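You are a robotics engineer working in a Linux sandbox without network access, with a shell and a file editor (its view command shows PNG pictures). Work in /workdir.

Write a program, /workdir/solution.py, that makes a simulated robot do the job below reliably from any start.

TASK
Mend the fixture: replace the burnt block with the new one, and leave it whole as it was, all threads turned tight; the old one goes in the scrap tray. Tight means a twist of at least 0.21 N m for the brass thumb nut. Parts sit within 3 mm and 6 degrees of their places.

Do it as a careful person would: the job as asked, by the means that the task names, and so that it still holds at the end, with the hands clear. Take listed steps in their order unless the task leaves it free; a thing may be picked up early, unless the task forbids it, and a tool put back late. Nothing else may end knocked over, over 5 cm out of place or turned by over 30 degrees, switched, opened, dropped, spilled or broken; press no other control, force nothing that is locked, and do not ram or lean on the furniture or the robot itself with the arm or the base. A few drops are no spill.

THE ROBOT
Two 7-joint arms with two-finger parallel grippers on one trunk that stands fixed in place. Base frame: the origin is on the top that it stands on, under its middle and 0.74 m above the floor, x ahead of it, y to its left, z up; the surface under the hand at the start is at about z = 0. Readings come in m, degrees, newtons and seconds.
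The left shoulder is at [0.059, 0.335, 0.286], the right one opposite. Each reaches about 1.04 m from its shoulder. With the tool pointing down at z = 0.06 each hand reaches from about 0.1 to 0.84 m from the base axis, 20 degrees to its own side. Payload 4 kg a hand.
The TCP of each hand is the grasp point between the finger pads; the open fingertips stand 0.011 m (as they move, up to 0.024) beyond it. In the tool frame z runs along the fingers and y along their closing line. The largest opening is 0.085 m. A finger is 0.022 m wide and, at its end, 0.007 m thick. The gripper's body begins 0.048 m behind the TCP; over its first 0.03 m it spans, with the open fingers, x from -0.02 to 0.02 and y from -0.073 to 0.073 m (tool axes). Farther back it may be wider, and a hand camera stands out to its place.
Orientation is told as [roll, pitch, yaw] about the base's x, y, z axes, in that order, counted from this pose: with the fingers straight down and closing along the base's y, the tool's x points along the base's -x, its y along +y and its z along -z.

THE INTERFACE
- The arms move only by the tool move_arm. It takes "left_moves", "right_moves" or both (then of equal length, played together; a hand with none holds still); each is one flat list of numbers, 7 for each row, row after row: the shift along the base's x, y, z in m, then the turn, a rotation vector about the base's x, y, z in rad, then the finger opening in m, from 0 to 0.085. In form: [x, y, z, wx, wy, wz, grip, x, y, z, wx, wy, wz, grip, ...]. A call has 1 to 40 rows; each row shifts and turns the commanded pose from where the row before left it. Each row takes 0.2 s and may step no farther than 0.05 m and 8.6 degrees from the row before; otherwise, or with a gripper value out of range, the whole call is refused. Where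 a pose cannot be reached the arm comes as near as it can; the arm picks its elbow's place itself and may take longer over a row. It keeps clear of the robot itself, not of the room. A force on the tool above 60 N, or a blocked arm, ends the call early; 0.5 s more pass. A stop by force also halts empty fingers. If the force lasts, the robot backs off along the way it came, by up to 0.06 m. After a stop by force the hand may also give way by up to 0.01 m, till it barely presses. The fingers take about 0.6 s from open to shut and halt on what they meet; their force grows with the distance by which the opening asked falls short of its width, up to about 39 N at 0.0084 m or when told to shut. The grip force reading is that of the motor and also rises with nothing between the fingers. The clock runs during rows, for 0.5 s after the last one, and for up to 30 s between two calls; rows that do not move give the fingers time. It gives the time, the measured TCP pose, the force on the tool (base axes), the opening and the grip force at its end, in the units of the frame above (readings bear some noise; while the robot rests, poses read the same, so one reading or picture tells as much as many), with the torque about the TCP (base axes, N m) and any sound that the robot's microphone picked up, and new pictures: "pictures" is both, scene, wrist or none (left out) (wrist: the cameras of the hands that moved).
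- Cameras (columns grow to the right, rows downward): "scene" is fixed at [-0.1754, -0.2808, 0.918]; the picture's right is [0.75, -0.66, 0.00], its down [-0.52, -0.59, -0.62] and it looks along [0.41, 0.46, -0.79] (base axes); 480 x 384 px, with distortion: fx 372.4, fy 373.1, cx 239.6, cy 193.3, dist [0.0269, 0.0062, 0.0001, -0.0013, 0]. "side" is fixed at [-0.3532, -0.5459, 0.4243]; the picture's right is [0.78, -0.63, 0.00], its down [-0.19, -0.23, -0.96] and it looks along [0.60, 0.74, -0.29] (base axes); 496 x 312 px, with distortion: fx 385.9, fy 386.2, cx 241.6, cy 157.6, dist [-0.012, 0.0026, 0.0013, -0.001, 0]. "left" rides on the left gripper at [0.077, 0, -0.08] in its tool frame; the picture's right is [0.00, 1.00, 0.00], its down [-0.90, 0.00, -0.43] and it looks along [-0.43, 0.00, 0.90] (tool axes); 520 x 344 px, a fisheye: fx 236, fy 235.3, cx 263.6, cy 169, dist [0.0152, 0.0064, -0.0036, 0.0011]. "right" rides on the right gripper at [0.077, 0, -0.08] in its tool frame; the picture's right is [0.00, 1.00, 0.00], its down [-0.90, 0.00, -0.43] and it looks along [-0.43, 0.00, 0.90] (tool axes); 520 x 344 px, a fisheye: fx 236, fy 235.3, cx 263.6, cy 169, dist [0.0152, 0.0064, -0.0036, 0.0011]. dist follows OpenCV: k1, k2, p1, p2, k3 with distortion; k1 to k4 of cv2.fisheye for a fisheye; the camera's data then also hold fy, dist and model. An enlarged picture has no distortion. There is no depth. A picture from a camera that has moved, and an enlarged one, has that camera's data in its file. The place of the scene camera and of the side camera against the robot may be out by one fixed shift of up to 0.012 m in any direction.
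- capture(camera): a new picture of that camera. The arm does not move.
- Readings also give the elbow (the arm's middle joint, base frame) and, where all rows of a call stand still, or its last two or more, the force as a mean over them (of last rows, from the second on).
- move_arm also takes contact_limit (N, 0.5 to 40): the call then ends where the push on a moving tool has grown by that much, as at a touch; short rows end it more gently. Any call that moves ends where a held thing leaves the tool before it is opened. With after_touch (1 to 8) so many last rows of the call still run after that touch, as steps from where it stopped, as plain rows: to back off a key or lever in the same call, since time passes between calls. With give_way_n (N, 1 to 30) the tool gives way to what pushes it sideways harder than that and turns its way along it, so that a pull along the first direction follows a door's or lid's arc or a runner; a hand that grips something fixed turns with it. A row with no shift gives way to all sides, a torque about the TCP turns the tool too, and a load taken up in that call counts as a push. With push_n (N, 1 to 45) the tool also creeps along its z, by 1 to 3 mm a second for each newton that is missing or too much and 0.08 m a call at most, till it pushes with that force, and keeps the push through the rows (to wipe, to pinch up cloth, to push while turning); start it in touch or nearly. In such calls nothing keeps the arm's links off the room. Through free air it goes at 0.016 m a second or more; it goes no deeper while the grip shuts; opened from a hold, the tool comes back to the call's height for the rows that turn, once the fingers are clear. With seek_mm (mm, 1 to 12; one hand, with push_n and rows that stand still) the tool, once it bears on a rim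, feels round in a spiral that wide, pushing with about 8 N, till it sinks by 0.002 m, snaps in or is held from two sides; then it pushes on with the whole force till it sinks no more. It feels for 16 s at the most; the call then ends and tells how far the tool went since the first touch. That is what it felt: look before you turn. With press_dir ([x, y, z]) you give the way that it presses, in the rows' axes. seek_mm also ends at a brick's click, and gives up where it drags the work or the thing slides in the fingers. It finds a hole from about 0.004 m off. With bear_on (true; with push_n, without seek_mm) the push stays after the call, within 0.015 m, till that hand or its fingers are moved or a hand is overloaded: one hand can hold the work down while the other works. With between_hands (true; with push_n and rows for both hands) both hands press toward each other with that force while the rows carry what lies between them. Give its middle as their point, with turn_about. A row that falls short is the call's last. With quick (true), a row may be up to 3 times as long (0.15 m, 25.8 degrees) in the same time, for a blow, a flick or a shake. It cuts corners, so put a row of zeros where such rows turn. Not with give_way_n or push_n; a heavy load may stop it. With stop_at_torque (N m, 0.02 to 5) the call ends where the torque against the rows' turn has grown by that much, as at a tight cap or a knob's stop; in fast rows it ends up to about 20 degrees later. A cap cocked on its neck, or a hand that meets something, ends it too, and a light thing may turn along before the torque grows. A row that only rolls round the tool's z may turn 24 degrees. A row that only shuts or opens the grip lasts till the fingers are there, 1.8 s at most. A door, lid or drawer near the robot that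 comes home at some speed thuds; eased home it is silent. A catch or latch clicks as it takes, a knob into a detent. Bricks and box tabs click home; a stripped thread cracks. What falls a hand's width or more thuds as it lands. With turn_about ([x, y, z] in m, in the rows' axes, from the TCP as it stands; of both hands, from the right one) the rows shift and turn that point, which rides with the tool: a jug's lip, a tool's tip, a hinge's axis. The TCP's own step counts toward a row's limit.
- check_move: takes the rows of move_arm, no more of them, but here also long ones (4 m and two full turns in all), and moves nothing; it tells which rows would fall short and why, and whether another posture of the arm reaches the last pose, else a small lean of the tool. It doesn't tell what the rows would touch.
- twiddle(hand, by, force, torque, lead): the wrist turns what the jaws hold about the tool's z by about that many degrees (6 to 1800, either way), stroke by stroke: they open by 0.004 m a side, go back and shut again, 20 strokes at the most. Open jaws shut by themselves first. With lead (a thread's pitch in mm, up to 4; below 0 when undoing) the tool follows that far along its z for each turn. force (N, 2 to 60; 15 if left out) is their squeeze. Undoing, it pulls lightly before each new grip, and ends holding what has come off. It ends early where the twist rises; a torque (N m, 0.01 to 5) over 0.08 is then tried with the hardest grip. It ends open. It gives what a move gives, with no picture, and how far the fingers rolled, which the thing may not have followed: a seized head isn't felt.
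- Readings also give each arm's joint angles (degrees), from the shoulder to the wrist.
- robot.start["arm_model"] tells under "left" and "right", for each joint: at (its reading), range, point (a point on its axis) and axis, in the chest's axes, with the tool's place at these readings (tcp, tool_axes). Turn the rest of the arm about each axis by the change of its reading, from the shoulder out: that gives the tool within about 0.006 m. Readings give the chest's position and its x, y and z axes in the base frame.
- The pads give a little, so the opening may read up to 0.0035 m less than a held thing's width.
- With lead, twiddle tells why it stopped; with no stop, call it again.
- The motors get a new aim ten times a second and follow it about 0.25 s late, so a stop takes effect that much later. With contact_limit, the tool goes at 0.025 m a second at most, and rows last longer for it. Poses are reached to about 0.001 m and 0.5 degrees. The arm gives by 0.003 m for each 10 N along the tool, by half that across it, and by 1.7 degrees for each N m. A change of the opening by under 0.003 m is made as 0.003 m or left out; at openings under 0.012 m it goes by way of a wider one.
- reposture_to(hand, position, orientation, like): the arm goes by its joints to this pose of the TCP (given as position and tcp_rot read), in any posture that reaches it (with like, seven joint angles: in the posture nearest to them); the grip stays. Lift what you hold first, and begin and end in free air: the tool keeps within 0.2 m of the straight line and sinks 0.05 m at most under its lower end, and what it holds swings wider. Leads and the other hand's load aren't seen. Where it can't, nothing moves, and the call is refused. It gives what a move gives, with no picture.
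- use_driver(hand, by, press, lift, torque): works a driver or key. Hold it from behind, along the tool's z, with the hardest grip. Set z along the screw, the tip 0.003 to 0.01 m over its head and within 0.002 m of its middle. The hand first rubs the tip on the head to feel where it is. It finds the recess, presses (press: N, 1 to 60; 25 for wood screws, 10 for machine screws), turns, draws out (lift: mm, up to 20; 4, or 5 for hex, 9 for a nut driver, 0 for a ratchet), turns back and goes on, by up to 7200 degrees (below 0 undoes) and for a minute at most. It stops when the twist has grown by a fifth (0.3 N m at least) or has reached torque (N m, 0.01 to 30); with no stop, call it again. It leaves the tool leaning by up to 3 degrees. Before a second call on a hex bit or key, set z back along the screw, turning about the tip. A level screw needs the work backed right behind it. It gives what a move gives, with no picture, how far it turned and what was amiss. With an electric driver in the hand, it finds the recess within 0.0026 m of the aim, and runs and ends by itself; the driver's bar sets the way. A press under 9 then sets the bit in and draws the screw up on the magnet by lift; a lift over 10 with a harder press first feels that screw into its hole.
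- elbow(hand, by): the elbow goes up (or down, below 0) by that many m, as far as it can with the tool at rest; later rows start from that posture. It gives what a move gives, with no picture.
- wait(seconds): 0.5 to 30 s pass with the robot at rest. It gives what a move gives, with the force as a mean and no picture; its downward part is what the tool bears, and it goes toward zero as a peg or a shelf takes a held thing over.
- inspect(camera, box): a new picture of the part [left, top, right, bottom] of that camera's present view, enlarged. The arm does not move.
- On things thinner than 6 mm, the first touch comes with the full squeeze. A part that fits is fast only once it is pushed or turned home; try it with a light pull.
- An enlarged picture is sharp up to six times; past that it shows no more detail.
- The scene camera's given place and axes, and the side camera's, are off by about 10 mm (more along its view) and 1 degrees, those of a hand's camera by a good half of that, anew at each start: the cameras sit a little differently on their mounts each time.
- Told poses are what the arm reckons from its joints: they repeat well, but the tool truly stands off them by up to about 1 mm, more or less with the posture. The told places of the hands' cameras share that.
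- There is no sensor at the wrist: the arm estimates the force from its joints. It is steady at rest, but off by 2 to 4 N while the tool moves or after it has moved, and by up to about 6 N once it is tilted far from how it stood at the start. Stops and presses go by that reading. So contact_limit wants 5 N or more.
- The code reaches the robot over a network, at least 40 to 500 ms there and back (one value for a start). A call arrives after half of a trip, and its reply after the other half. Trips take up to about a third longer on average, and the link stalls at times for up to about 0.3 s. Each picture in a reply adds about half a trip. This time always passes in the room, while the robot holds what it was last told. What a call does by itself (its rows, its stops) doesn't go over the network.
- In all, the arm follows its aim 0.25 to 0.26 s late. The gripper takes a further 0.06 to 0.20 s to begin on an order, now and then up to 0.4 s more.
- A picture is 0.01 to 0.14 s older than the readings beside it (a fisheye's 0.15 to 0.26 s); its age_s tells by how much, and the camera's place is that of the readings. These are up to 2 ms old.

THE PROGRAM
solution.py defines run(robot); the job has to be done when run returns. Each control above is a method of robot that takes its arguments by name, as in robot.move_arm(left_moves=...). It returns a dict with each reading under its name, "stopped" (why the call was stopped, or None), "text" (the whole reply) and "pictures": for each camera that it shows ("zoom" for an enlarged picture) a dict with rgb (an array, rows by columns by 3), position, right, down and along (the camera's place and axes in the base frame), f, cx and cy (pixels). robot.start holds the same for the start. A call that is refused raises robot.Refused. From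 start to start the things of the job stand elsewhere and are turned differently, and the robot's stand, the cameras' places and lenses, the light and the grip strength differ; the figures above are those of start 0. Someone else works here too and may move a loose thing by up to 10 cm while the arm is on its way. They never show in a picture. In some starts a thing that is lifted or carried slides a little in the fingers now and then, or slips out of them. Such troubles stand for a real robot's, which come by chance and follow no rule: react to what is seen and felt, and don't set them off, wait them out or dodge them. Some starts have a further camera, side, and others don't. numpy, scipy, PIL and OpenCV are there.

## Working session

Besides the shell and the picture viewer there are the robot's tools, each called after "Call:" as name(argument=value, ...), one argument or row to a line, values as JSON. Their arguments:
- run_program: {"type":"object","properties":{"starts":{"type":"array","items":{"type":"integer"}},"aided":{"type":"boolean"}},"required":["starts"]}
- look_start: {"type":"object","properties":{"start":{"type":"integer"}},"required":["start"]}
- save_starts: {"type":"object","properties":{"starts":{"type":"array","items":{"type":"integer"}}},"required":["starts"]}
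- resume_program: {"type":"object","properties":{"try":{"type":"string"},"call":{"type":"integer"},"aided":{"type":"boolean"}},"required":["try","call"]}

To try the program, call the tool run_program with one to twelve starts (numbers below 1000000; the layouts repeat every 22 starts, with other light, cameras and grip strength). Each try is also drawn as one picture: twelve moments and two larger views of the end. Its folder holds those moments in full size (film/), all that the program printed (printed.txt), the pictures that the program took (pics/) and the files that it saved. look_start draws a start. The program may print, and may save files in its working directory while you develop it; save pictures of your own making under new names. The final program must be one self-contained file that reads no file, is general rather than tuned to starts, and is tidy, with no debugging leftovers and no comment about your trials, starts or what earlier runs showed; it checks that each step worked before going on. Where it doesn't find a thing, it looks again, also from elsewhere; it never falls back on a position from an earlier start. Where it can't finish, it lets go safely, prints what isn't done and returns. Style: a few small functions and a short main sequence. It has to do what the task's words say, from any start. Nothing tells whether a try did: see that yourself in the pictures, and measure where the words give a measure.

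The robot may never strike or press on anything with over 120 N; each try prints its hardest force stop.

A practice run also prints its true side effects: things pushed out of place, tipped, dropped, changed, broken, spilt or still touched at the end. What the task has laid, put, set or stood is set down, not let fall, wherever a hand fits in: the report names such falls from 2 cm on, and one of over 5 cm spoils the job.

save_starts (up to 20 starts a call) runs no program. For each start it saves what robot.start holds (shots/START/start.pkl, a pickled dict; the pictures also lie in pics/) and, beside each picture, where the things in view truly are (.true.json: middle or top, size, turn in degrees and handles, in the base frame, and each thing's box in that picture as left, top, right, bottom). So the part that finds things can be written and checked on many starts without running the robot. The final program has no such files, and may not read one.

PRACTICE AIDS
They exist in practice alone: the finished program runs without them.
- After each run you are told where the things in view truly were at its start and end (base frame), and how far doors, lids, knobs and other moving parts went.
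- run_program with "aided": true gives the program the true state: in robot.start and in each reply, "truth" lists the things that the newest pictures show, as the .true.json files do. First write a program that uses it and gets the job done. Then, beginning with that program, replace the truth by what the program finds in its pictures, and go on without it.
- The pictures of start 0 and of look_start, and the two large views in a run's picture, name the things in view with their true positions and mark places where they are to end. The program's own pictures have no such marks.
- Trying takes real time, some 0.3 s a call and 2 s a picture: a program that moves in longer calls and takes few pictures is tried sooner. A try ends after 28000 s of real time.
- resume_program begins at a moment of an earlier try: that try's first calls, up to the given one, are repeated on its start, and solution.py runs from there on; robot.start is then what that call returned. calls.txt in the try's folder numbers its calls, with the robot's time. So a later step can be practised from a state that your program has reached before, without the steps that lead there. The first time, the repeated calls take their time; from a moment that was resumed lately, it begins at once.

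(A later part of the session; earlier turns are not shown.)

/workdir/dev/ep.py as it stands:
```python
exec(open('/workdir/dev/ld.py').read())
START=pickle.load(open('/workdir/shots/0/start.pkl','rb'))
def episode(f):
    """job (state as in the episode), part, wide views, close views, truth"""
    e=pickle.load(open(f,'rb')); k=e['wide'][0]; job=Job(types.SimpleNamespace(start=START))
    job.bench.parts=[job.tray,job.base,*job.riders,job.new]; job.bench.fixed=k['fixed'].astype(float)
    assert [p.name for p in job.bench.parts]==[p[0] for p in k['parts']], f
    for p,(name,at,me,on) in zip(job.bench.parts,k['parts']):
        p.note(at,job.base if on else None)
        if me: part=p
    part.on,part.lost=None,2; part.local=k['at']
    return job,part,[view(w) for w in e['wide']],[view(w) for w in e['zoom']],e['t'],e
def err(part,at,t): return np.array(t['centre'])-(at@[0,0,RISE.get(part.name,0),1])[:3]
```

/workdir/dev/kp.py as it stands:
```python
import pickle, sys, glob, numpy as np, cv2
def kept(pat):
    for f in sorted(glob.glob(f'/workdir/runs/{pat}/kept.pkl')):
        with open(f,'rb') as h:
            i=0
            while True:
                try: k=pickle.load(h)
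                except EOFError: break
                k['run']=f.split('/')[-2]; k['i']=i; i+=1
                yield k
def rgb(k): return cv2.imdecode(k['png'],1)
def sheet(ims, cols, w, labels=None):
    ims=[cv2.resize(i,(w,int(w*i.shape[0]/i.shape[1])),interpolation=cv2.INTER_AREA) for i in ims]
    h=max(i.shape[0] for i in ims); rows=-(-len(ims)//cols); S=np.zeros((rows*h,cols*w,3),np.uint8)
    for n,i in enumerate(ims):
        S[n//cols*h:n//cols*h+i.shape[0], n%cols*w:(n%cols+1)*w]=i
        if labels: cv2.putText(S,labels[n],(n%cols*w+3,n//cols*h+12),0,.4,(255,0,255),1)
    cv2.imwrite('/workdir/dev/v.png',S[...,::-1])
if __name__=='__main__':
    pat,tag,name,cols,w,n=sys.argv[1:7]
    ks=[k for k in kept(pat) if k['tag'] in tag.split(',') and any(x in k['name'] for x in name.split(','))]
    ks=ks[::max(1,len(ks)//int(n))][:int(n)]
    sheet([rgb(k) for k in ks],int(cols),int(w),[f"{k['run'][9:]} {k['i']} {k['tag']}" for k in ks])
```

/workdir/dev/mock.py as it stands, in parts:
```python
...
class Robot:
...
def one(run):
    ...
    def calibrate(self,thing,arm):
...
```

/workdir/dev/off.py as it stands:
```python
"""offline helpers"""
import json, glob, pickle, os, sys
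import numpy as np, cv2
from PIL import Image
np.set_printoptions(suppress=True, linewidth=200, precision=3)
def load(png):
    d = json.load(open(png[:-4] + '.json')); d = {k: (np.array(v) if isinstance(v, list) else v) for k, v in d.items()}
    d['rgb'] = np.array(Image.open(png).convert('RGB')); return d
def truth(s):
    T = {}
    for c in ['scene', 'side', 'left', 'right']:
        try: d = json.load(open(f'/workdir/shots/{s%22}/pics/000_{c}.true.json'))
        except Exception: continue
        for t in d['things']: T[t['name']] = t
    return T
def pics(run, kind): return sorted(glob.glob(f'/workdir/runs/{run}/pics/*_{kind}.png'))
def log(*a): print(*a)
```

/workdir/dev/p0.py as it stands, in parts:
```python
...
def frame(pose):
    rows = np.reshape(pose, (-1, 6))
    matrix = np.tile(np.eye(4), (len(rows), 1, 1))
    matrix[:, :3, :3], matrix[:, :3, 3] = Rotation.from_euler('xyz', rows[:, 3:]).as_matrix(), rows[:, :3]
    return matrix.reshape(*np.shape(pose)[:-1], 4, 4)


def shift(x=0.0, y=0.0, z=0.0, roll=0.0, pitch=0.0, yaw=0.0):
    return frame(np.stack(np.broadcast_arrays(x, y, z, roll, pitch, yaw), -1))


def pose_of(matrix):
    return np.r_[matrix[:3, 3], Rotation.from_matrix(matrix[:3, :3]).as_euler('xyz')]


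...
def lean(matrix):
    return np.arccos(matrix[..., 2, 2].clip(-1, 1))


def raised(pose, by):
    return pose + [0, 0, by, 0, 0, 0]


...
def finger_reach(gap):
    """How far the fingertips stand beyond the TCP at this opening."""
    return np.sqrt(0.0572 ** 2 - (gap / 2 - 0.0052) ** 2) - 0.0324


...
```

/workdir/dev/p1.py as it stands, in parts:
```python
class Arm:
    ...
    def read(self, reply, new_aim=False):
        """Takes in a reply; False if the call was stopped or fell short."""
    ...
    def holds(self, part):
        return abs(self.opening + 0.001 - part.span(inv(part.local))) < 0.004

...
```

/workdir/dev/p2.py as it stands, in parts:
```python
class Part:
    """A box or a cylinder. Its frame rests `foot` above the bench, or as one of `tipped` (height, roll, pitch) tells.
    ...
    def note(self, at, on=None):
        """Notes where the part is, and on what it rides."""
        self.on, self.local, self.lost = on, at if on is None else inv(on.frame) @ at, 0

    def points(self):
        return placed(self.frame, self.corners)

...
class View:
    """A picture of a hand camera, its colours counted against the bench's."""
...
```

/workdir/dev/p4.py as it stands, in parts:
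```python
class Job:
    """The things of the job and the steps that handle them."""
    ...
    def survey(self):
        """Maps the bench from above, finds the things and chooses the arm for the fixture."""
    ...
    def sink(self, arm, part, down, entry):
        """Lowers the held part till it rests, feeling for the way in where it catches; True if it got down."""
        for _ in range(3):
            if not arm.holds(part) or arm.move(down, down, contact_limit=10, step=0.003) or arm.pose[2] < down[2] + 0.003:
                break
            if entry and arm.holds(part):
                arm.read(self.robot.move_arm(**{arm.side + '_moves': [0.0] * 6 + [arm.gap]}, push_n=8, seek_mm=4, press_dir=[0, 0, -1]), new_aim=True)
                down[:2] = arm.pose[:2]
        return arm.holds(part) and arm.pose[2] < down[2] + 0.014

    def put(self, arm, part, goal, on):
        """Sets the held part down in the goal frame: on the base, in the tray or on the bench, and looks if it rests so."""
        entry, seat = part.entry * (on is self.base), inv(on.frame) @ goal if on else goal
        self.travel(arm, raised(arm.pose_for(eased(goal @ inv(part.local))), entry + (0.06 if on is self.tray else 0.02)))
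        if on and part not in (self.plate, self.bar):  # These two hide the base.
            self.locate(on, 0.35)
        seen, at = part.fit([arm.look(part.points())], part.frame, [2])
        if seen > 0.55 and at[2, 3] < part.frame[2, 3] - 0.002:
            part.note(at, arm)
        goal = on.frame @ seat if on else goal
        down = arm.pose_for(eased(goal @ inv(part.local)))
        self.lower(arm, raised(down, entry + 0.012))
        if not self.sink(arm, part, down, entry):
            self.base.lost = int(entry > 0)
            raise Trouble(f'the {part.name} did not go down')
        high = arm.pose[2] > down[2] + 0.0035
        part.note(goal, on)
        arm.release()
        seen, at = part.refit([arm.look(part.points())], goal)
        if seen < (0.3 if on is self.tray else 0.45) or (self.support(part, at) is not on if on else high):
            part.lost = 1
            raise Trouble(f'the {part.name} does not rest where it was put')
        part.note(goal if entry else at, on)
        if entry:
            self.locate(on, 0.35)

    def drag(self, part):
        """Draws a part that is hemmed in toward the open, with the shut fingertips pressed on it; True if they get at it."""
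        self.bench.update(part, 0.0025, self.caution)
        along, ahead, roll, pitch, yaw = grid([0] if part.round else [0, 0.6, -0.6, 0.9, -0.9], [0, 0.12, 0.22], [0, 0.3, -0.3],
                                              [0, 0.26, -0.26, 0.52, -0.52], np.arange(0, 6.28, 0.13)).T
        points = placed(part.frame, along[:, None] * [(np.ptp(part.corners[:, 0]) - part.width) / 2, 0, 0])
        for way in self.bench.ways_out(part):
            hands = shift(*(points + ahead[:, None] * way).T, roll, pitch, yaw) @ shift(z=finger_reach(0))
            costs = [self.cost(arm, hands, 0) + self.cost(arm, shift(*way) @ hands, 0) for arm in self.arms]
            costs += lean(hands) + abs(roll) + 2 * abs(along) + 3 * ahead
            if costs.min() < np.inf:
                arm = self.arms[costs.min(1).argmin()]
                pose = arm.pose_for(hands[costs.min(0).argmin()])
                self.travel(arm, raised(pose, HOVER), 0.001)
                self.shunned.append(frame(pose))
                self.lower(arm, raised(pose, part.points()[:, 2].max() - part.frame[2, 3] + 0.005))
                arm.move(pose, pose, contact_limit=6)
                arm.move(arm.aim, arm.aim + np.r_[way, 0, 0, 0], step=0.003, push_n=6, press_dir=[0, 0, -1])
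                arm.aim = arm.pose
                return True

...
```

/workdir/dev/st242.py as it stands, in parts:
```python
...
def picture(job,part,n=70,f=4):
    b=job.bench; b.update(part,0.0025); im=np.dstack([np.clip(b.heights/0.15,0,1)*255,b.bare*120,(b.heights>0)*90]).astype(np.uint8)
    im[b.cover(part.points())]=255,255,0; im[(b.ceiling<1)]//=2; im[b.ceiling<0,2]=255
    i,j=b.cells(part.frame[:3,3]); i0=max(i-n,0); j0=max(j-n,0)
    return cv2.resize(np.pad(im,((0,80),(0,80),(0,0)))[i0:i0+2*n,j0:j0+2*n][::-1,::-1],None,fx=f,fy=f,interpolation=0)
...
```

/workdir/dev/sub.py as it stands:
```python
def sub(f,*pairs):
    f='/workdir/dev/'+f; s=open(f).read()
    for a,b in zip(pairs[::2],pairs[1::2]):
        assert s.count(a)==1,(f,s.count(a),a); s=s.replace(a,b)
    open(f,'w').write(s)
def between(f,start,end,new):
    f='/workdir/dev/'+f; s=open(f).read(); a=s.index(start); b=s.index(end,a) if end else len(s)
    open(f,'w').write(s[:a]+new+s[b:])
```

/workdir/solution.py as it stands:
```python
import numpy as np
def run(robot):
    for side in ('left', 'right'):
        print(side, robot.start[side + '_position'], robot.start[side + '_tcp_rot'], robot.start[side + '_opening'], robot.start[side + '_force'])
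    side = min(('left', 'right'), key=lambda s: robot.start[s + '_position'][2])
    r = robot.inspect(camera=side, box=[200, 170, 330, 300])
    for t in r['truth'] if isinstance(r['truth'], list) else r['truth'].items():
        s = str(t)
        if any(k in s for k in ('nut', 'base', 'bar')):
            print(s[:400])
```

```bash
cd /workdir; cp dev/final_039.py solution.py; cat dev/p2.py; ls runs/039_start242/pics | sed -n 1,400p | tr '\n' ' ' | cut -c1-3000
```

```text
class Part:
    """A box or a cylinder. Its frame rests `foot` above the bench, or as one of `tipped` (height, roll, pitch) tells.
    The fingers close along the y of that frame, or of one of `grips` in it, and reach `depth` beyond its origin.
    The part goes `entry` deep onto the fixture, into its `seat`."""

    def __init__(self, name, colour, size, foot, tipped=(), grips=(), seat=None, depth=0.0, entry=0.0, boss=0.0):
        self.name, self.colour, self.round, self.seat, self.entry = name, colour, size[0] == size[1], seat, entry
        self.on, self.local, self.lost, self.face_down = None, shift(x=9), 0, False
        self.width, half = size[1], np.array(size) / 2
        rim = circle(half[0], 0, 32) if self.round else grid([-half[0], half[0]], [-half[1], half[1]], [0])
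        self.corners = np.vstack([rim + [0, 0, half[2]], rim - [0, 0, half[2]], circle(boss, -foot, 32 * (boss > 0))])
        self.solid = grid(*(np.linspace(-h, h, int(h / 0.006) + 2) for h in half[:2]), [-foot, half[2]])
        self.lies = [shift(z=z, roll=np.radians(roll), pitch=np.radians(pitch)) for z, roll, pitch in [(foot, 0, 0), *tipped]]
        # The turns that leave it looking the same, the frames of the hand that take it, and what each of those costs.
        self.turns = shift(yaw=np.arange(0, 6.28, np.pi / 8 if self.round else np.pi))
        if name == 'spacer':
            self.turns = np.vstack([self.turns, self.turns @ shift(pitch=np.pi)])
        grip, shallow, aside, pitch, yaw = grid(range(len(grips) + 1), np.arange(0, min(depth + 0.004, 0.011), 0.002), [0, 1, -1],
                                                np.arange(24) * np.pi / 12, [0, np.pi]).T
        holds = np.array([np.eye(4), *grips])[grip.astype(int)] @ shift(pitch=pitch) @ shift(yaw=yaw)
        holds = holds @ shift(aside * max(0.006, half[0] / 2.5), z=finger_reach(self.span(holds)) - depth + shallow)
        clear = (placed(inv(holds), self.corners)[..., 2].max(1) < 0.055) & (abs(aside * np.sin(pitch)) * half[0] < 0.025)
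        self.holds, self.hold_costs = holds[clear], (40 * shallow + 0.35 * abs(aside) + (grip > 0))[clear]
        self.plain_holds = holds[clear & (shallow == 0) & (aside == 0)]

    def span(self, holds):
        """The part's width between the fingers."""
        return np.ptp(placed(inv(holds), self.corners)[..., 1], axis=-1).round(4)

    @property
    def frame(self):
        return self.local if self.on is None else self.on.frame @ self.local

    def note(self, at, on=None):
        """Notes where the part is, and on what it rides."""
        self.on, self.local, self.lost = on, at if on is None else inv(on.frame) @ at, 0

    def points(self):
        return placed(self.frame, self.corners)

    def stands(self):
        """Whether it stands upright on the bench, as far as is known."""
        return self.on is None and not self.lost and lean(self.frame @ self.turns).min() < 0.1

    def fit(self, views, at, free=(0, 1, 5), reach=0.008):
        """The share of the outline that is seen with the nearby frame that suits the pictures best, and that frame."""
        def residue(values):
            return np.concatenate([edge[3] * view.misfit(edge, moved(at, values, free)) for view, edge in edges] + [0.003 * values])

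        for far in (reach, reach / 2, 0.002, 0.001):
            edges = [(view, view.edges(self, at, far)) for view in views]
            values = optimize.least_squares(residue, np.zeros(len(free)), loss='cauchy', f_scale=far / 4, x_scale=0.01, gtol=1e-14, max_nfev=12).x
            at = moved(at, values, free)
        return np.mean([edge[3] * (abs(view.misfit(edge, at)) < 0.0007) for view, edge in edges]), at

    def refit(self, views, at, free=(0, 1, 5), tries=12):
        """The same, tried again from scattered frames as long as much of the outline stays unseen."""
        found = first = self.fit(views, at, free)
        for _ in range(tries):
            if found[0] < 0.75:
                jump = RANDOM.normal(0, [0.012, 0.012, 0.008, 0.3, 0.3, 0.15])[list(free)]
                found = best([found, self.fit(views, moved(found[1], jump, free), free)])
        return found if found[0] > first[0] + 0.08 else first


class View:
    """A picture of a hand camera, its colours counted against the bench's."""

    def __init__(self, picture, arm):
        self.picture, self.told = picture, np.eye(4)
        self.told[:3] = np.array([picture[key] for key in ('right', 'down', 'along', 'position')]).T
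        self.camera = self.told @ arm.mount
        self.rgb = cv2.GaussianBlur(picture['rgb'].astype(np.float32), (0, 0), 0.8)
        tint = np.log((self.rgb + 6) / (arm.bench_colour + 6)).astype(np.float32)
        light, red, yellow = tint.mean(2), tint[..., 0] - tint[..., 1], (tint[..., 0] + tint[..., 1]) / 2 - tint[..., 2]
        chroma = np.hypot(red, yellow)
        plain = light[(chroma < 0.1) & (abs(light) < 0.45)]
        light -= np.median(plain) if plain.size > 0.1 * light.size else 0
        grey, warm = 2 - chroma / 0.18, tint[..., 0] - tint[..., 2]
        patch = np.ones((int(0.06 * picture['f'] / max(self.camera[2, 3], 0.1)) | 1,) * 2)
        dark = np.minimum(-light, cv2.morphologyEx(light, cv2.MORPH_BLACKHAT, patch))  # A wide shadow is not dark.
        self.classes = dict(
            orange=np.minimum(red - 0.25 * yellow, yellow) / 0.3,
            yellow=(np.minimum(yellow, yellow - 1.3 * red) - 0.05) / 0.35,
            blue=(-yellow - 0.1) / 0.35,
            black=np.minimum(np.minimum((dark - 0.25) / 0.4, grey + 0.7), (0.22 - warm) / 0.1),
            brown=np.minimum(np.minimum(warm / 0.12, (0.65 - warm) / 0.15), (-light - 0.05) / 0.2),
            silver=np.minimum((light - 0.04) / 0.2, grey),
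            bench=np.minimum(np.minimum(0.5 - light, light + 0.75) / 0.15, 2.2 - chroma / 0.1))

    def project(self, points, camera=None):
        local, picture = placed(inv(self.camera if camera is None else camera), points), self.picture
        scale = 1 / np.maximum(local[:, 2], 1e-3)
        if picture.get('model') == 'fisheye':
            off = np.hypot(local[:, 0], local[:, 1]) + 1e-9
            angle = np.arctan2(off, local[:, 2]).clip(0, 1.5)
            scale = angle * np.polyval([*picture['dist'][::-1], 1], angle ** 2) / off
        return local[:, :2] * scale[:, None] * [picture['f'], picture.get('fy', picture['f'])] + [picture['cx'], picture['cy']]

    def sample(self, image, pixels):
        return cv2.remap(image, pixels.astype(np.float32), None, cv2.INTER_LINEAR, borderValue=(np.nan,) * 3)

    def commonest(self, points):
        """The colour that most of these points have."""
        colours = self.sample(self.rgb, self.project(points)[None])[0]
        tints = np.log(colours + 6) - 0.85 * np.log(colours + 6).mean(1, keepdims=True)
        alike = norm(tints[:, None] - tints, axis=2) < 0.03
        return np.median(colours[alike[alike.sum(1).argmax()]], axis=0)

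    def pins(self, at):
        """How much the speckles on a block in that frame speak for its pins being on that side."""
        sight = self.camera[:3, 3] - at[:3, 3]
        size, image = int(0.003 * self.picture['f'] / norm(sight)) | 1, np.log(self.rgb + 6)
        speckles = size * np.sqrt(sum(cv2.cornerMinEigenVal(layer, size) for layer in cv2.split(image)).clip(0))
        pixels = self.project(placed(at, grid(np.linspace(-0.026, 0.026, 14), np.linspace(-0.009, 0.009, 6), [0.013, 0.016])))
        return np.nan_to_num(self.sample(speckles, pixels[None]) - 0.3).mean() * max(0.2 + at[:3, 2] @ sight / norm(sight), 0)

    def boss(self, at):
        """How sharply the rim of a boss shows on the upper face of a nut in that frame."""
        face = at @ shift(z=0.008 * np.sign(at[2, 2]) - 0.0027)
        pixels = np.array([self.project(placed(face, circle(radius, 0, 32))) for radius in np.linspace(0.006, 0.009, 7)])
        return abs(np.diff(self.sample(np.log(self.rgb[..., 0] + 6), pixels), axis=0)).max(0).mean()

    def pads(self, at):
        """Whether the dark pads show on top of the nest plate in that frame."""
        pixels = self.project(placed(at, grid([-0.042, 0.042], [-0.015, 0.015], [0.006])))
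        return self.sample(self.classes['blue'], pixels[None]).mean() < 0.6

    def edges(self, part, at, reach):
        """Points of the part's outline, their outward normals, the edges found along these and how clear those are."""
        pixels = self.project(placed(at, part.corners))
        hull = cv2.convexHull(pixels.astype(np.float32), returnPoints=False).ravel()
        hull = np.r_[hull, hull[0]]
        sides = np.diff(pixels[hull], axis=0)
        ends = np.r_[0, np.cumsum(norm(sides, axis=1) * (np.diff(hull // 64) == 0))]  # A boss is an outline of its own.
        along = (np.arange(120) + 0.5) / 120 * ends[-1]
        points = np.c_[tuple(np.interp(along, ends, part.corners[hull, i]) for i in range(3))]
        normals = (sides[:, ::-1] * [1, -1] / norm(sides, axis=1, keepdims=True))[np.searchsorted(ends, along) - 1]
        per_metre = self.picture['f'] / placed(inv(self.camera) @ at, points)[:, 2].clip(0.05)
        steps = np.arange(-int(reach * per_metre.mean()) - 5, int(reach * per_metre.mean()) + 6)
        lines = self.project(placed(at, points))[:, None] + normals[:, None] * steps[:, None]
        profile = self.sample(self.classes[part.colour], lines)
        drop = ndimage.correlate1d(profile.clip(0, 1), [1, 1, 1, 0, 0, 0, -1, -1, -1], axis=1) / 3
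        outside = ndimage.correlate1d(profile.clip(0, 1), [0, 0, 0, 0, 0, 0, 1, 1, 1], axis=1) / 3
        strength = norm(np.gradient(self.sample(self.rgb, lines), axis=1), axis=2)
        score = np.nan_to_num(drop.clip(0, 0.6) * (1.1 - outside) * np.sqrt(strength) * -np.gradient(profile.clip(-0.3), axis=1))
        row, best = np.arange(len(points)), (score * (1 - 0.3 * (steps / steps[-1]) ** 2))[:, 4:-4].argmax(1) + 4
        before, peak, after = (score[row, best + i] for i in (-1, 0, 1))
        between = np.clip((before - after) / np.minimum(2 * (before - 2 * peak + after), -1e-6), -1, 1)
        clear = np.nan_to_num(np.minimum(drop[row, best] / 0.5, strength[row, best] / 5)).clip(0, 1)
        return points, normals / per_metre[:, None], lines[row, best] + normals * between[:, None], clear

    def misfit(self, edges, at, camera=None):
        points, normals, found, clear = edges
        return ((self.project(placed(at, points), camera) - found) * normals).sum(1)
000_left.json 000_left.png 000_right.json 000_right.png 000_scene.json 000_scene.png 000_side.json 000_side.png 004_left.json 004_left.png 008_right.json 008_right.png 018_zoom.json 018_zoom.png 025_zoom.json 025_zoom.png 029_zoom.json 029_zoom.png 037_zoom.json 037_zoom.png 042_zoom.json 042_zoom.png 057_zoom.json 057_zoom.png 063_zoom.json 063_zoom.png 068_zoom.json 068_zoom.png 074_zoom.json 074_zoom.png 079_zoom.json 079_zoom.png 083_zoom.json 083_zoom.png 086_zoom.json 086_zoom.png 1001_zoom.json 1001_zoom.png 1006_zoom.json 1006_zoom.png 1010_left.json 1010_left.png 1013_left.json 1013_left.png 1018_left.json 1018_left.png 101_zoom.json 101_zoom.png 1020_zoom.json 1020_zoom.png 1024_zoom.json 1024_zoom.png 1029_zoom.json 1029_zoom.png 1033_left.json 1033_left.png 1037_left.json 1037_left.png 1043_left.json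 1043_left.png 1045_zoom.json 1045_zoom.png 1050_zoom.json 1050_zoom.png 1055_zoom.json 1055_zoom.png 1059_left.json 1059_left.png 1062_left.json 1062_left.png 1066_left.json 1066_left.png 1068_zoom.json 1068_zoom.png 1072_zoom.json 1072_zoom.png 1077_zoom.json 1077_zoom.png 107_zoom.json 107_zoom.png 1082_left.json 1082_left.png 1085_left.json 1085_left.png 1090_left.json 1090_left.png 1092_zoom.json 1092_zoom.png 1096_zoom.json 1096_zoom.png 1100_zoom.json 1100_zoom.png 1105_left.json 1105_left.png 1108_left.json 1108_left.png 1113_left.json 1113_left.png 1115_zoom.json 1115_zoom.png 1118_zoom.json 1118_zoom.png 1123_zoom.json 1123_zoom.png 1128_left.json 1128_left.png 1134_left.json 1134_left.png 1138_left.json 1138_left.png 1140_zoom.json 1140_zoom.png 1143_zoom.json 1143_zoom.png 1148_zoom.json 1148_zoom.png 1152_left.json 1152_left.png 1156_left.json 1156_left.png 1160_left.json 1160_left.png 1162_zoom.json 1162_zoom.png 1167_zoom.json 1167_zoom.png 1172_zoom.json 1172_zoom.png 1176_left.json 1176_left.png 1181_left.json 1181_left.png 1186_left.json 1186_left.png 1189_zoom.json 1189_zoom.png 118_zoom.json 118_zoom.png 1194_zoom.json 1194_zoom.png 1198_zoom.json 1198_zoom.png 173_zoom.json 173_zoom.png 182_zoom.json 182_zoom.png 188_zoom.json 188_zoom.png 238_zoom.json 238_zoom.png 247_zoom.json 247_zoom.png 253_zoom.json 253_zoom.png 267_zoom.json 267_zoom.png 273_zoom.json 273_zoom.png 277_zoom.json 277_zoom.png 289_zoom.json 289_zoom.png 295_zoom.json 295_zoom.png 298_zoom.json 298_zoom.png 310_zoom.json 310_zoom.png 316_zoom.json 316_zoom.png 321_zoom.json 321_zoom.png 332_zoom.json 332_zoom.png 338_zoom.json 338_zoom.png 342_zoom.json 342_zoom.png 355_zoom.json 355_zoom.png 356_zoom.json 356_zoom.png 363_zoom.json 363_zoom.png 366_zoom.json 366_zoom.png 369_zoom.json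 369_zoom.png 383_zoom.json 383_zoom.png 384_zoom.json 384_zoom.png 394_zoom.json 394_zoom.png 395_zoom.json 395_zoom.png 401_zoom.json 401_zoom.png 406_zoom.json 406_zoom.png 416_zoom.json 416_zoom.png 427_zoom.json 427_zoom.png 428_zoom.json 428_zoom.png 433_zoom.json 433_zoom.png 436_zoom.json 436_zoom.png 447_zoom.json 447_zoom.png 448_zoom.json 448_zoom.png 457_z
```

```bash
cd /workdir; cat dev/st242.py | head -60; ls runs/039_start242/pics | grep png | grep -E '^5[3-9][0-9]_' | tr '\n' ' '; cat runs/039_start242/pics/581_zoom.json; echo;  cat runs/039_start242/pics/543_zoom.json
```

```text
import sys; sys.argv=sys.argv[:1]
exec(open('/workdir/dev/mock.py').read().split("def one(run)")[0])
def setup(run, base, tray, burnt=None):
    start=int(run.split('start')[1]); r=Robot(run,start); job=Job(r); r.job=job; job.survey()
    for a in job.arms: a.calibrated=True
    job.base.note(shift(*base[:2],0.052,yaw=np.radians(base[2]))); job.tray.note(shift(*tray[:2],0.015,yaw=np.radians(tray[2])))
    job.new.note(job.base.frame@job.new.seat,job.base); job.burnt.note(job.tray.frame,job.tray)
    job.arm=job.main
    return job
def picture(job,part,n=70,f=4):
    b=job.bench; b.update(part,0.0025); im=np.dstack([np.clip(b.heights/0.15,0,1)*255,b.bare*120,(b.heights>0)*90]).astype(np.uint8)
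    im[b.cover(part.points())]=255,255,0; im[(b.ceiling<1)]//=2; im[b.ceiling<0,2]=255
    i,j=b.cells(part.frame[:3,3]); i0=max(i-n,0); j0=max(j-n,0)
    return cv2.resize(np.pad(im,((0,80),(0,80),(0,0)))[i0:i0+2*n,j0:j0+2*n][::-1,::-1],None,fx=f,fy=f,interpolation=0)
if __name__=='__main__':
    job=setup('039_start242',(0.2205,0.25,-114),(0.235,-0.16,-90)); nut=job.nuts[0]
    nut.note(shift(0.238,0.375,yaw=np.radians(-162))@nut.lies[1]); b=job.bench
    print(job.main.side, b.places[b.bare,1].max(), b.places[b.ceiling>=0,1].max())
    im=picture(job,nut); L=load('/workdir/runs/039_start242/pics/004_left.png')['rgb']; L2=load('/workdir/runs/039_start242/pics/692_left.png')['rgb'];L3=load('/workdir/runs/039_start242/pics/703_left.png')['rgb']; L4=load('/workdir/runs/039_start242/pics/697_left.png')['rgb']
    out=np.zeros((688,1600,3),np.uint8); out[:560,:560]=im; out[:344,560:1080]=L; out[344:,560:1080]=L2; out[:344,1080:]=L3; out[344:,1080:]=L4
    Image.fromarray(out).save('/workdir/dev/v.png')
532_zoom.png 542_zoom.png 543_zoom.png 551_zoom.png 552_zoom.png 562_zoom.png 567_zoom.png 580_zoom.png 581_zoom.png 588_zoom.png 595_right.png {"position": [0.2699, 0.3651, 0.3116], "right": [0.9153, -0.4027, 0.0029], "down": [-0.3963, -0.8994, 0.1848], "along": [-0.0718, -0.1704, -0.9827], "f": 1081.3, "cx": 296.9, "cy": -64.5, "age_s": 0.2}
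{"position": [0.1334, 0.1301, 0.2986], "right": [-0.6891, 0.7247, 0.0013], "down": [0.6537, 0.621, 0.4324], "along": [0.3126, 0.2987, -0.9017], "f": 1083.7, "cx": 297.0, "cy": -60.0, "age_s": 0.215}
```

```bash
cd /workdir; cat dev/calt.py | head -50; cat dev/ld.py
```

```text
# calt.py RUN...: calibration replayed with larger mount errors
exec(open('/workdir/dev/ep.py').read())
from multiprocessing import Pool
def one(run):
    rng=np.random.default_rng(1); ks=list(kept(run)); out=run
    for name in ('fixture base','new block'):
        idx=[i for i,k in enumerate(ks) if k['tag']=='calibrate' and k['name']==name][-5:]
        if len(idx)<5: continue
        K=[ks[i] for i in idx]; true=ks[idx[-1]+1]['mount']; out+=' | '+name[:3]
        for z in (-0.03,0.03):
            job=Job(types.SimpleNamespace(start=START)); arm=job.arms[0]; arm.bench_colour=K[0]['colour']; thing=job.base if name=='fixture base' else job.new
            want=frame([*rng.normal(0,0.007,2),z,*rng.normal(0,0.012,3)]); it=iter(K)
            def look(points):
                k=next(it); p=dict(k['picture']); p['rgb']=rgb(k); T=np.eye(4); T[:3]=np.array([p[x] for x in ('right','down','along','position')]).T
                T=T@true@inv(want); p.update(zip(('right','down','along','position'),T[:3].T)); return View(p,arm)
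            arm.look=look; job.travel=job.upright=lambda *a:None; thing.note(shift(*rng.normal(0,0.01,2))@K[0]['at'])
            try: job.calibrate(thing,arm); out+=f" {norm(pose_of(inv(want)@arm.mount)[:3])*1000:.1f}"
            except Trouble: out+=' FAIL'
    return out
with Pool(2) as p:
    for o in p.imap(one,sys.argv[1:]): print(o,flush=True)
import sys,types; sys.path.insert(0,'/workdir/dev')
from kp import *
np.set_printoptions(suppress=True, linewidth=200, precision=3)
for f in ('p0','p1','p2','p3','p4'): exec(compile(open(f'/workdir/dev/{f}.py').read(),f,'exec'))
def view(k):
    p=dict(k['picture']); p['rgb']=rgb(k); return View(p,types.SimpleNamespace(mount=k['mount'],bench_colour=k['colour']))
JOBPARTS=None
def parts():
    r=types.SimpleNamespace(start=pickle.load(open('/workdir/shots/0/start.pkl','rb'))); j=Job(r)
    return {p.name:p for p in [j.tray,j.base,j.new,*j.riders]}
PART=parts()
NAMES = {'nest plate': 'blue nest plate', 'spacer': 'black spacer', 'thumb nut': 'brass thumb nut'}
RISE = {'fixture base': 0.019, 'new block': 0.003, 'burnt block': 0.003, 'nest plate': 0.002, 'press bar': -0.013, 'thumb nut': -0.0027}
def drawn(v,part,at,cls=False):
    im=(np.dstack([v.classes[part.colour].clip(0,1)*255]*3) if cls else v.picture['rgb']).astype(np.uint8).copy(); e=v.edges(part,at,0.001); m=abs(v.misfit(e,at))<0.0007
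    for p,c,g in zip(v.project(placed(at,e[0])),e[3],m): cv2.circle(im,tuple(int(x) for x in p),3,(0,255,0) if c>.6 and g else (255,0,0) if c>.6 else (0,128,255),-1)
    return im
```

```bash
cd /workdir/dev; cat > ih.py <<'EOF'
import sys; sys.argv=sys.argv[:1]
exec(open('/workdir/dev/mock.py').read().split("def one(run)")[0])
run='039_start242'; r=Robot(run,242); job=Job(r); r.job=job; job.survey(); arm=job.main; print(arm.side)
P=lambda n: load(f'/workdir/runs/{run}/pics/{n:03d}_zoom.png')
it=iter([18,25,29,37,42]); look=arm.look; arm.look=lambda pts=None: View(P(next(it)),arm); job.travel=job.upright=lambda *a:None
print(Job.calibrate(job,job.base,arm), pose_of(arm.mount), pose_of(job.base.frame))
ims=[]
for n in (543,581):
    v=View(P(n),arm); hand=v.told@inv(arm.lens); print(n,'hand',pose_of(hand)*[1,1,1,57.3,57.3,57.3])
    nut=job.nuts[0]; pitch=lean(hand)
    for sh in (0,0.004,0.008):
      for aside in (0,1,-1):
        for p in ([0] if pitch<0.1 else [np.pi/12]):
            hold=shift(pitch=p)@shift(aside*0.006,z=finger_reach(0.028)-0.008+sh); at0=hand@inv(hold)
            seen,at=nut.fit([v],at0,[2]); s3,a3=nut.fit([v],at0,[0,1,2])
            print(' ',sh,aside,'lean %.2f'%lean(at0),'seen %.2f dz %.1f'%(seen,1000*(at-at0)[2,3]),'| xyz %.2f'%s3,(1000*(inv(hand)@a3)[:3,3]).round(1), 'nominal',(1000*inv(hold)[:3,3]).round(1))
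    ims.append(v.picture['rgb'])
Image.fromarray(np.hstack([cv2.resize(i,(600,600)) for i in ims])).save('/workdir/dev/v.png')
EOF
python3 ih.py
```

```text
right
True [ 0.004 -0.004  0.003  0.003 -0.01  -0.002] [0.22  0.251 0.052 0.    0.    1.155]
543 hand [ 0.19   0.183  0.219  0.068 -0.151 43.559]
  0 0 lean 0.00 seen 1.00 dz 0.0 | xyz 1.00 [  0.   -0.  -16.1] nominal [  0.    0.  -16.1]
  0 1 lean 0.00 seen 1.00 dz 0.0 | xyz 1.00 [ -6.   -0.  -16.1] nominal [ -6.    0.  -16.1]
  0 -1 lean 0.00 seen 1.00 dz 0.0 | xyz 1.00 [  6.    0.  -16.1] nominal [  6.    0.  -16.1]
  0.004 0 lean 0.00 seen 1.00 dz 0.0 | xyz 1.00 [  0.    0.  -20.1] nominal [  0.    0.  -20.1]
  0.004 1 lean 0.00 seen 1.00 dz 0.0 | xyz 1.00 [ -6.    0.  -20.1] nominal [ -6.    0.  -20.1]
  0.004 -1 lean 0.00 seen 1.00 dz 0.0 | xyz 1.00 [  6.    0.  -20.1] nominal [  6.    0.  -20.1]
  0.008 0 lean 0.00 seen 1.00 dz 0.0 | xyz 1.00 [  0.   -0.  -24.1] nominal [  0.    0.  -24.1]
  0.008 1 lean 0.00 seen 1.00 dz 0.0 | xyz 1.00 [ -6.    0.  -24.1] nominal [ -6.    0.  -24.1]
  0.008 -1 lean 0.00 seen 1.00 dz 0.0 | xyz 1.00 [  6.   -0.  -24.1] nominal [  6.    0.  -24.1]
581 hand [   0.248    0.316    0.215    0.171   14.817 -113.716]
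  0 0 lean 0.01 seen 1.00 dz 0.0 | xyz 1.00 [ -0.    0.  -16.1] nominal [  0.    0.  -16.1]
  0 1 lean 0.01 seen 1.00 dz 0.0 | xyz 1.00 [ -6.    0.  -16.1] nominal [ -6.    0.  -16.1]
  0 -1 lean 0.01 seen 1.00 dz 0.0 | xyz 1.00 [  6.   -0.  -16.1] nominal [  6.    0.  -16.1]
  0.004 0 lean 0.01 seen 1.00 dz 0.0 | xyz 1.00 [  0.    0.  -20.1] nominal [  0.    0.  -20.1]
  0.004 1 lean 0.01 seen 1.00 dz 0.0 | xyz 1.00 [ -6.   -0.  -20.1] nominal [ -6.    0.  -20.1]
  0.004 -1 lean 0.01 seen 1.00 dz 0.0 | xyz 1.00 [  6.   -0.  -20.1] nominal [  6.    0.  -20.1]
  0.008 0 lean 0.01 seen 1.00 dz 0.0 | xyz 1.00 [ -0.   -0.  -24.1] nominal [ -0.    0.  -24.1]
  0.008 1 lean 0.01 seen 1.00 dz 0.0 | xyz 1.00 [ -6.    0.  -24.1] nominal [ -6.    0.  -24.1]
  0.008 -1 lean 0.01 seen 1.00 dz 0.0 | xyz 1.00 [  6.    0.  -24.1] nominal [  6.    0.  -24.1]
```

```bash
cd /workdir/dev; python3 - <<'EOF'
s=open('ih.py').read()
s=s.replace("P=lambda n:","ns=dict(globals()); exec(open('/workdir/dev/p2.py').read(),ns); exec(open('/workdir/dev/p4.py').read(),ns); Part.fit=ns['Part'].fit; Part.refit=ns['Part'].refit; View=ns['View']; Job.calibrate=ns['Job'].calibrate\nP=lambda n:")
open('ih.py','w').write(s)
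EOF
python3 ih.py
```

```text
right
True [ 0.004 -0.004  0.003  0.003 -0.01  -0.002] [0.22  0.251 0.052 0.    0.    1.155]
543 hand [ 0.19   0.183  0.219  0.068 -0.151 43.559]
  0 0 lean 0.00 seen 0.72 dz -0.9 | xyz 0.78 [ -0.9   0.9 -16. ] nominal [  0.    0.  -16.1]
  0 1 lean 0.00 seen 0.40 dz 5.2 | xyz 0.79 [ -0.9   0.9 -16. ] nominal [ -6.    0.  -16.1]
  0 -1 lean 0.00 seen 0.47 dz -6.2 | xyz 0.78 [ -0.9   0.9 -16. ] nominal [  6.    0.  -16.1]
  0.004 0 lean 0.00 seen 0.72 dz 3.1 | xyz 0.78 [ -0.9   0.9 -16. ] nominal [  0.    0.  -20.1]
  0.004 1 lean 0.00 seen 0.40 dz 9.2 | xyz 0.78 [ -0.9   0.9 -16. ] nominal [ -6.    0.  -20.1]
  0.004 -1 lean 0.00 seen 0.47 dz -2.2 | xyz 0.78 [ -0.9   0.9 -15.9] nominal [  6.    0.  -20.1]
  0.008 0 lean 0.00 seen 0.72 dz 7.1 | xyz 0.79 [ -0.9   0.9 -16. ] nominal [  0.    0.  -24.1]
  0.008 1 lean 0.00 seen 0.40 dz 13.2 | xyz 0.78 [ -0.9   0.9 -16. ] nominal [ -6.    0.  -24.1]
  0.008 -1 lean 0.00 seen 0.47 dz 1.8 | xyz 0.78 [ -0.9   0.9 -16. ] nominal [  6.    0.  -24.1]
581 hand [   0.248    0.316    0.215    0.171   14.817 -113.716]
  0 0 lean 0.01 seen 0.54 dz -2.4 | xyz 0.93 [ -1.5   0.9 -16.1] nominal [  0.    0.  -16.1]
  0 1 lean 0.01 seen 0.39 dz 5.8 | xyz 0.93 [ -1.6   0.9 -16.1] nominal [ -6.    0.  -16.1]
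  0 -1 lean 0.01 seen 0.50 dz -9.2 | xyz 0.92 [ -1.5   0.9 -16.1] nominal [  6.    0.  -16.1]
  0.004 0 lean 0.01 seen 0.60 dz 3.2 | xyz 0.93 [ -1.5   0.9 -16.1] nominal [  0.    0.  -20.1]
  0.004 1 lean 0.01 seen 0.37 dz 11.2 | xyz 0.93 [ -1.5   0.9 -16.1] nominal [ -6.    0.  -20.1]
  0.004 -1 lean 0.01 seen 0.58 dz -3.7 | xyz 0.93 [ -1.5   0.9 -16.1] nominal [  6.    0.  -20.1]
  0.008 0 lean 0.01 seen 0.65 dz 9.1 | xyz 0.93 [ -1.5   0.9 -16.1] nominal [ -0.    0.  -24.1]
  0.008 1 lean 0.01 seen 0.35 dz 16.7 | xyz 0.92 [ -1.5   0.9 -16.1] nominal [ -6.    0.  -24.1]
  0.008 -1 lean 0.01 seen 0.55 dz 1.6 | xyz 0.92 [ -1.5   0.9 -16.1] nominal [  6.    0.  -24.1]
```

```bash
cd /workdir/dev; mkdir -p old15; cp p?.py old15/; python3 - <<'EOF'
from sub import sub
sub('p4.py',
'''        """Lowers the held part till it rests, feeling for the way in where it catches; True if it got down."""''',
'''        """Lowers the held part till it rests, feeling for the way in where it catches."""''',
'''                down[:2] = arm.pose[:2]
        return arm.holds(part) and arm.pose[2] < down[2] + 0.014
''',
'''                down[:2] = arm.pose[:2]
''',
'''        if seen > 0.55 and at[2, 3] < part.frame[2, 3] - 0.002:
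            part.note(at, arm)
''',
'''        slid = (part.frame - at)[2, 3] if seen > 0.55 and (part.frame - at)[2, 3] > 0.002 else 0
        part.note(shift(z=-slid) @ part.frame, arm)
''',
'''        if not self.sink(arm, part, down, entry):
''',
'''        self.sink(arm, part, raised(down, -slid * (entry > 0)), entry)  # On the fixture, only touch tells that it has slid.
        if not arm.holds(part) or arm.pose[2] > down[2] + (0.6 * entry if 0 < entry < 0.02 else 0.014):
''',
'''part.points()[:, 2].max() - part.frame[2, 3] + 0.005))''','''part.points()[:, 2].max() - part.frame[2, 3] + 0.01))''')
EOF
grep -n "def sink" -A42 p4.py; cat build.sh
```

```text
317:    def sink(self, arm, part, down, entry):
318-        """Lowers the held part till it rests, feeling for the way in where it catches."""
319-        for _ in range(3):
320-            if not arm.holds(part) or arm.move(down, down, contact_limit=10, step=0.003) or arm.pose[2] < down[2] + 0.003:
321-                break
322-            if entry and arm.holds(part):
323-                arm.read(self.robot.move_arm(**{arm.side + '_moves': [0.0] * 6 + [arm.gap]}, push_n=8, seek_mm=4, press_dir=[0, 0, -1]), new_aim=True)
324-                down[:2] = arm.pose[:2]
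325-
326-    def put(self, arm, part, goal, on):
327-        """Sets the held part down in the goal frame: on the base, in the tray or on the bench, and looks if it rests so."""
328-        entry, seat = part.entry * (on is self.base), inv(on.frame) @ goal if on else goal
329-        self.travel(arm, raised(arm.pose_for(eased(goal @ inv(part.local))), entry + (0.06 if on is self.tray else 0.02)))
330-        if on and part not in (self.plate, self.bar):  # These two hide the base.
331-            self.locate(on, 0.35)
332-        seen, at = part.fit([arm.look(part.points())], part.frame, [2])
333-        slid = (part.frame - at)[2, 3] if seen > 0.55 and (part.frame - at)[2, 3] > 0.002 else 0
334-        part.note(shift(z=-slid) @ part.frame, arm)
335-        goal = on.frame @ seat if on else goal
336-        down = arm.pose_for(eased(goal @ inv(part.local)))
337-        self.lower(arm, raised(down, entry + 0.012))
338-        self.sink(arm, part, raised(down, -slid * (entry > 0)), entry)  # On the fixture, only touch tells that it has slid.
339-        if not arm.holds(part) or arm.pose[2] > down[2] + (0.6 * entry if 0 < entry < 0.02 else 0.014):
340-            self.base.lost = int(entry > 0)
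341-            raise Trouble(f'the {part.name} did not go down')
342-        high = arm.pose[2] > down[2] + 0.0035
343-        part.note(goal, on)
344-        arm.release()
345-        seen, at = part.refit([arm.look(part.points())], goal)
346-        if seen < (0.3 if on is self.tray else 0.45) or (self.support(part, at) is not on if on else high):
347-            part.lost = 1
348-            raise Trouble(f'the {part.name} does not rest where it was put')
349-        part.note(goal if entry else at, on)
350-        if entry:
351-            self.locate(on, 0.35)
352-
353-    def drag(self, part):
354-        """Draws a part that is hemmed in toward the open, with the shut fingertips pressed on it; True if they get at it."""
355-        self.bench.update(part, 0.0025, self.caution)
356-        along, ahead, roll, pitch, yaw = grid([0] if part.round else [0, 0.6, -0.6, 0.9, -0.9], [0, 0.12, 0.22], [0, 0.3, -0.3],
357-                                              [0, 0.26, -0.26, 0.52, -0.52], np.arange(0, 6.28, 0.13)).T
358-        points = placed(part.frame, along[:, None] * [(np.ptp(part.corners[:, 0]) - part.width) / 2, 0, 0])
359-        for way in self.bench.ways_out(part):
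#!/bin/bash
# build.sh [final]: solution.py with or without the debug wrappers
cd /workdir; cat dev/p0.py dev/p1.py dev/p2.py dev/p3.py dev/p4.py > solution.py; wc -l solution.py
[ "$1" = final ] || cat dev/dbg.py $1 >> solution.py; python3 -m py_compile solution.py
```

```bash
cd /workdir; dev/build.sh final; cd dev; timeout 200 python3 mock.py 025_start22 2>&1 | tail -5 | cut -c1-300; cp ../solution.py final_041.py
```

```text
1081 solution.py
22 llrnrrrnrrrrrrrrrr [15, 15, '-', '-', 15, 15, 15] ['8/2', '10/3', '8/6', [275, 275], [0, 0], [144, 144, 128, 0, 1561, 4, 2]] [] rc 39 5 main ri t 1331.200000000002 troubles 0 [] cpu 33
```

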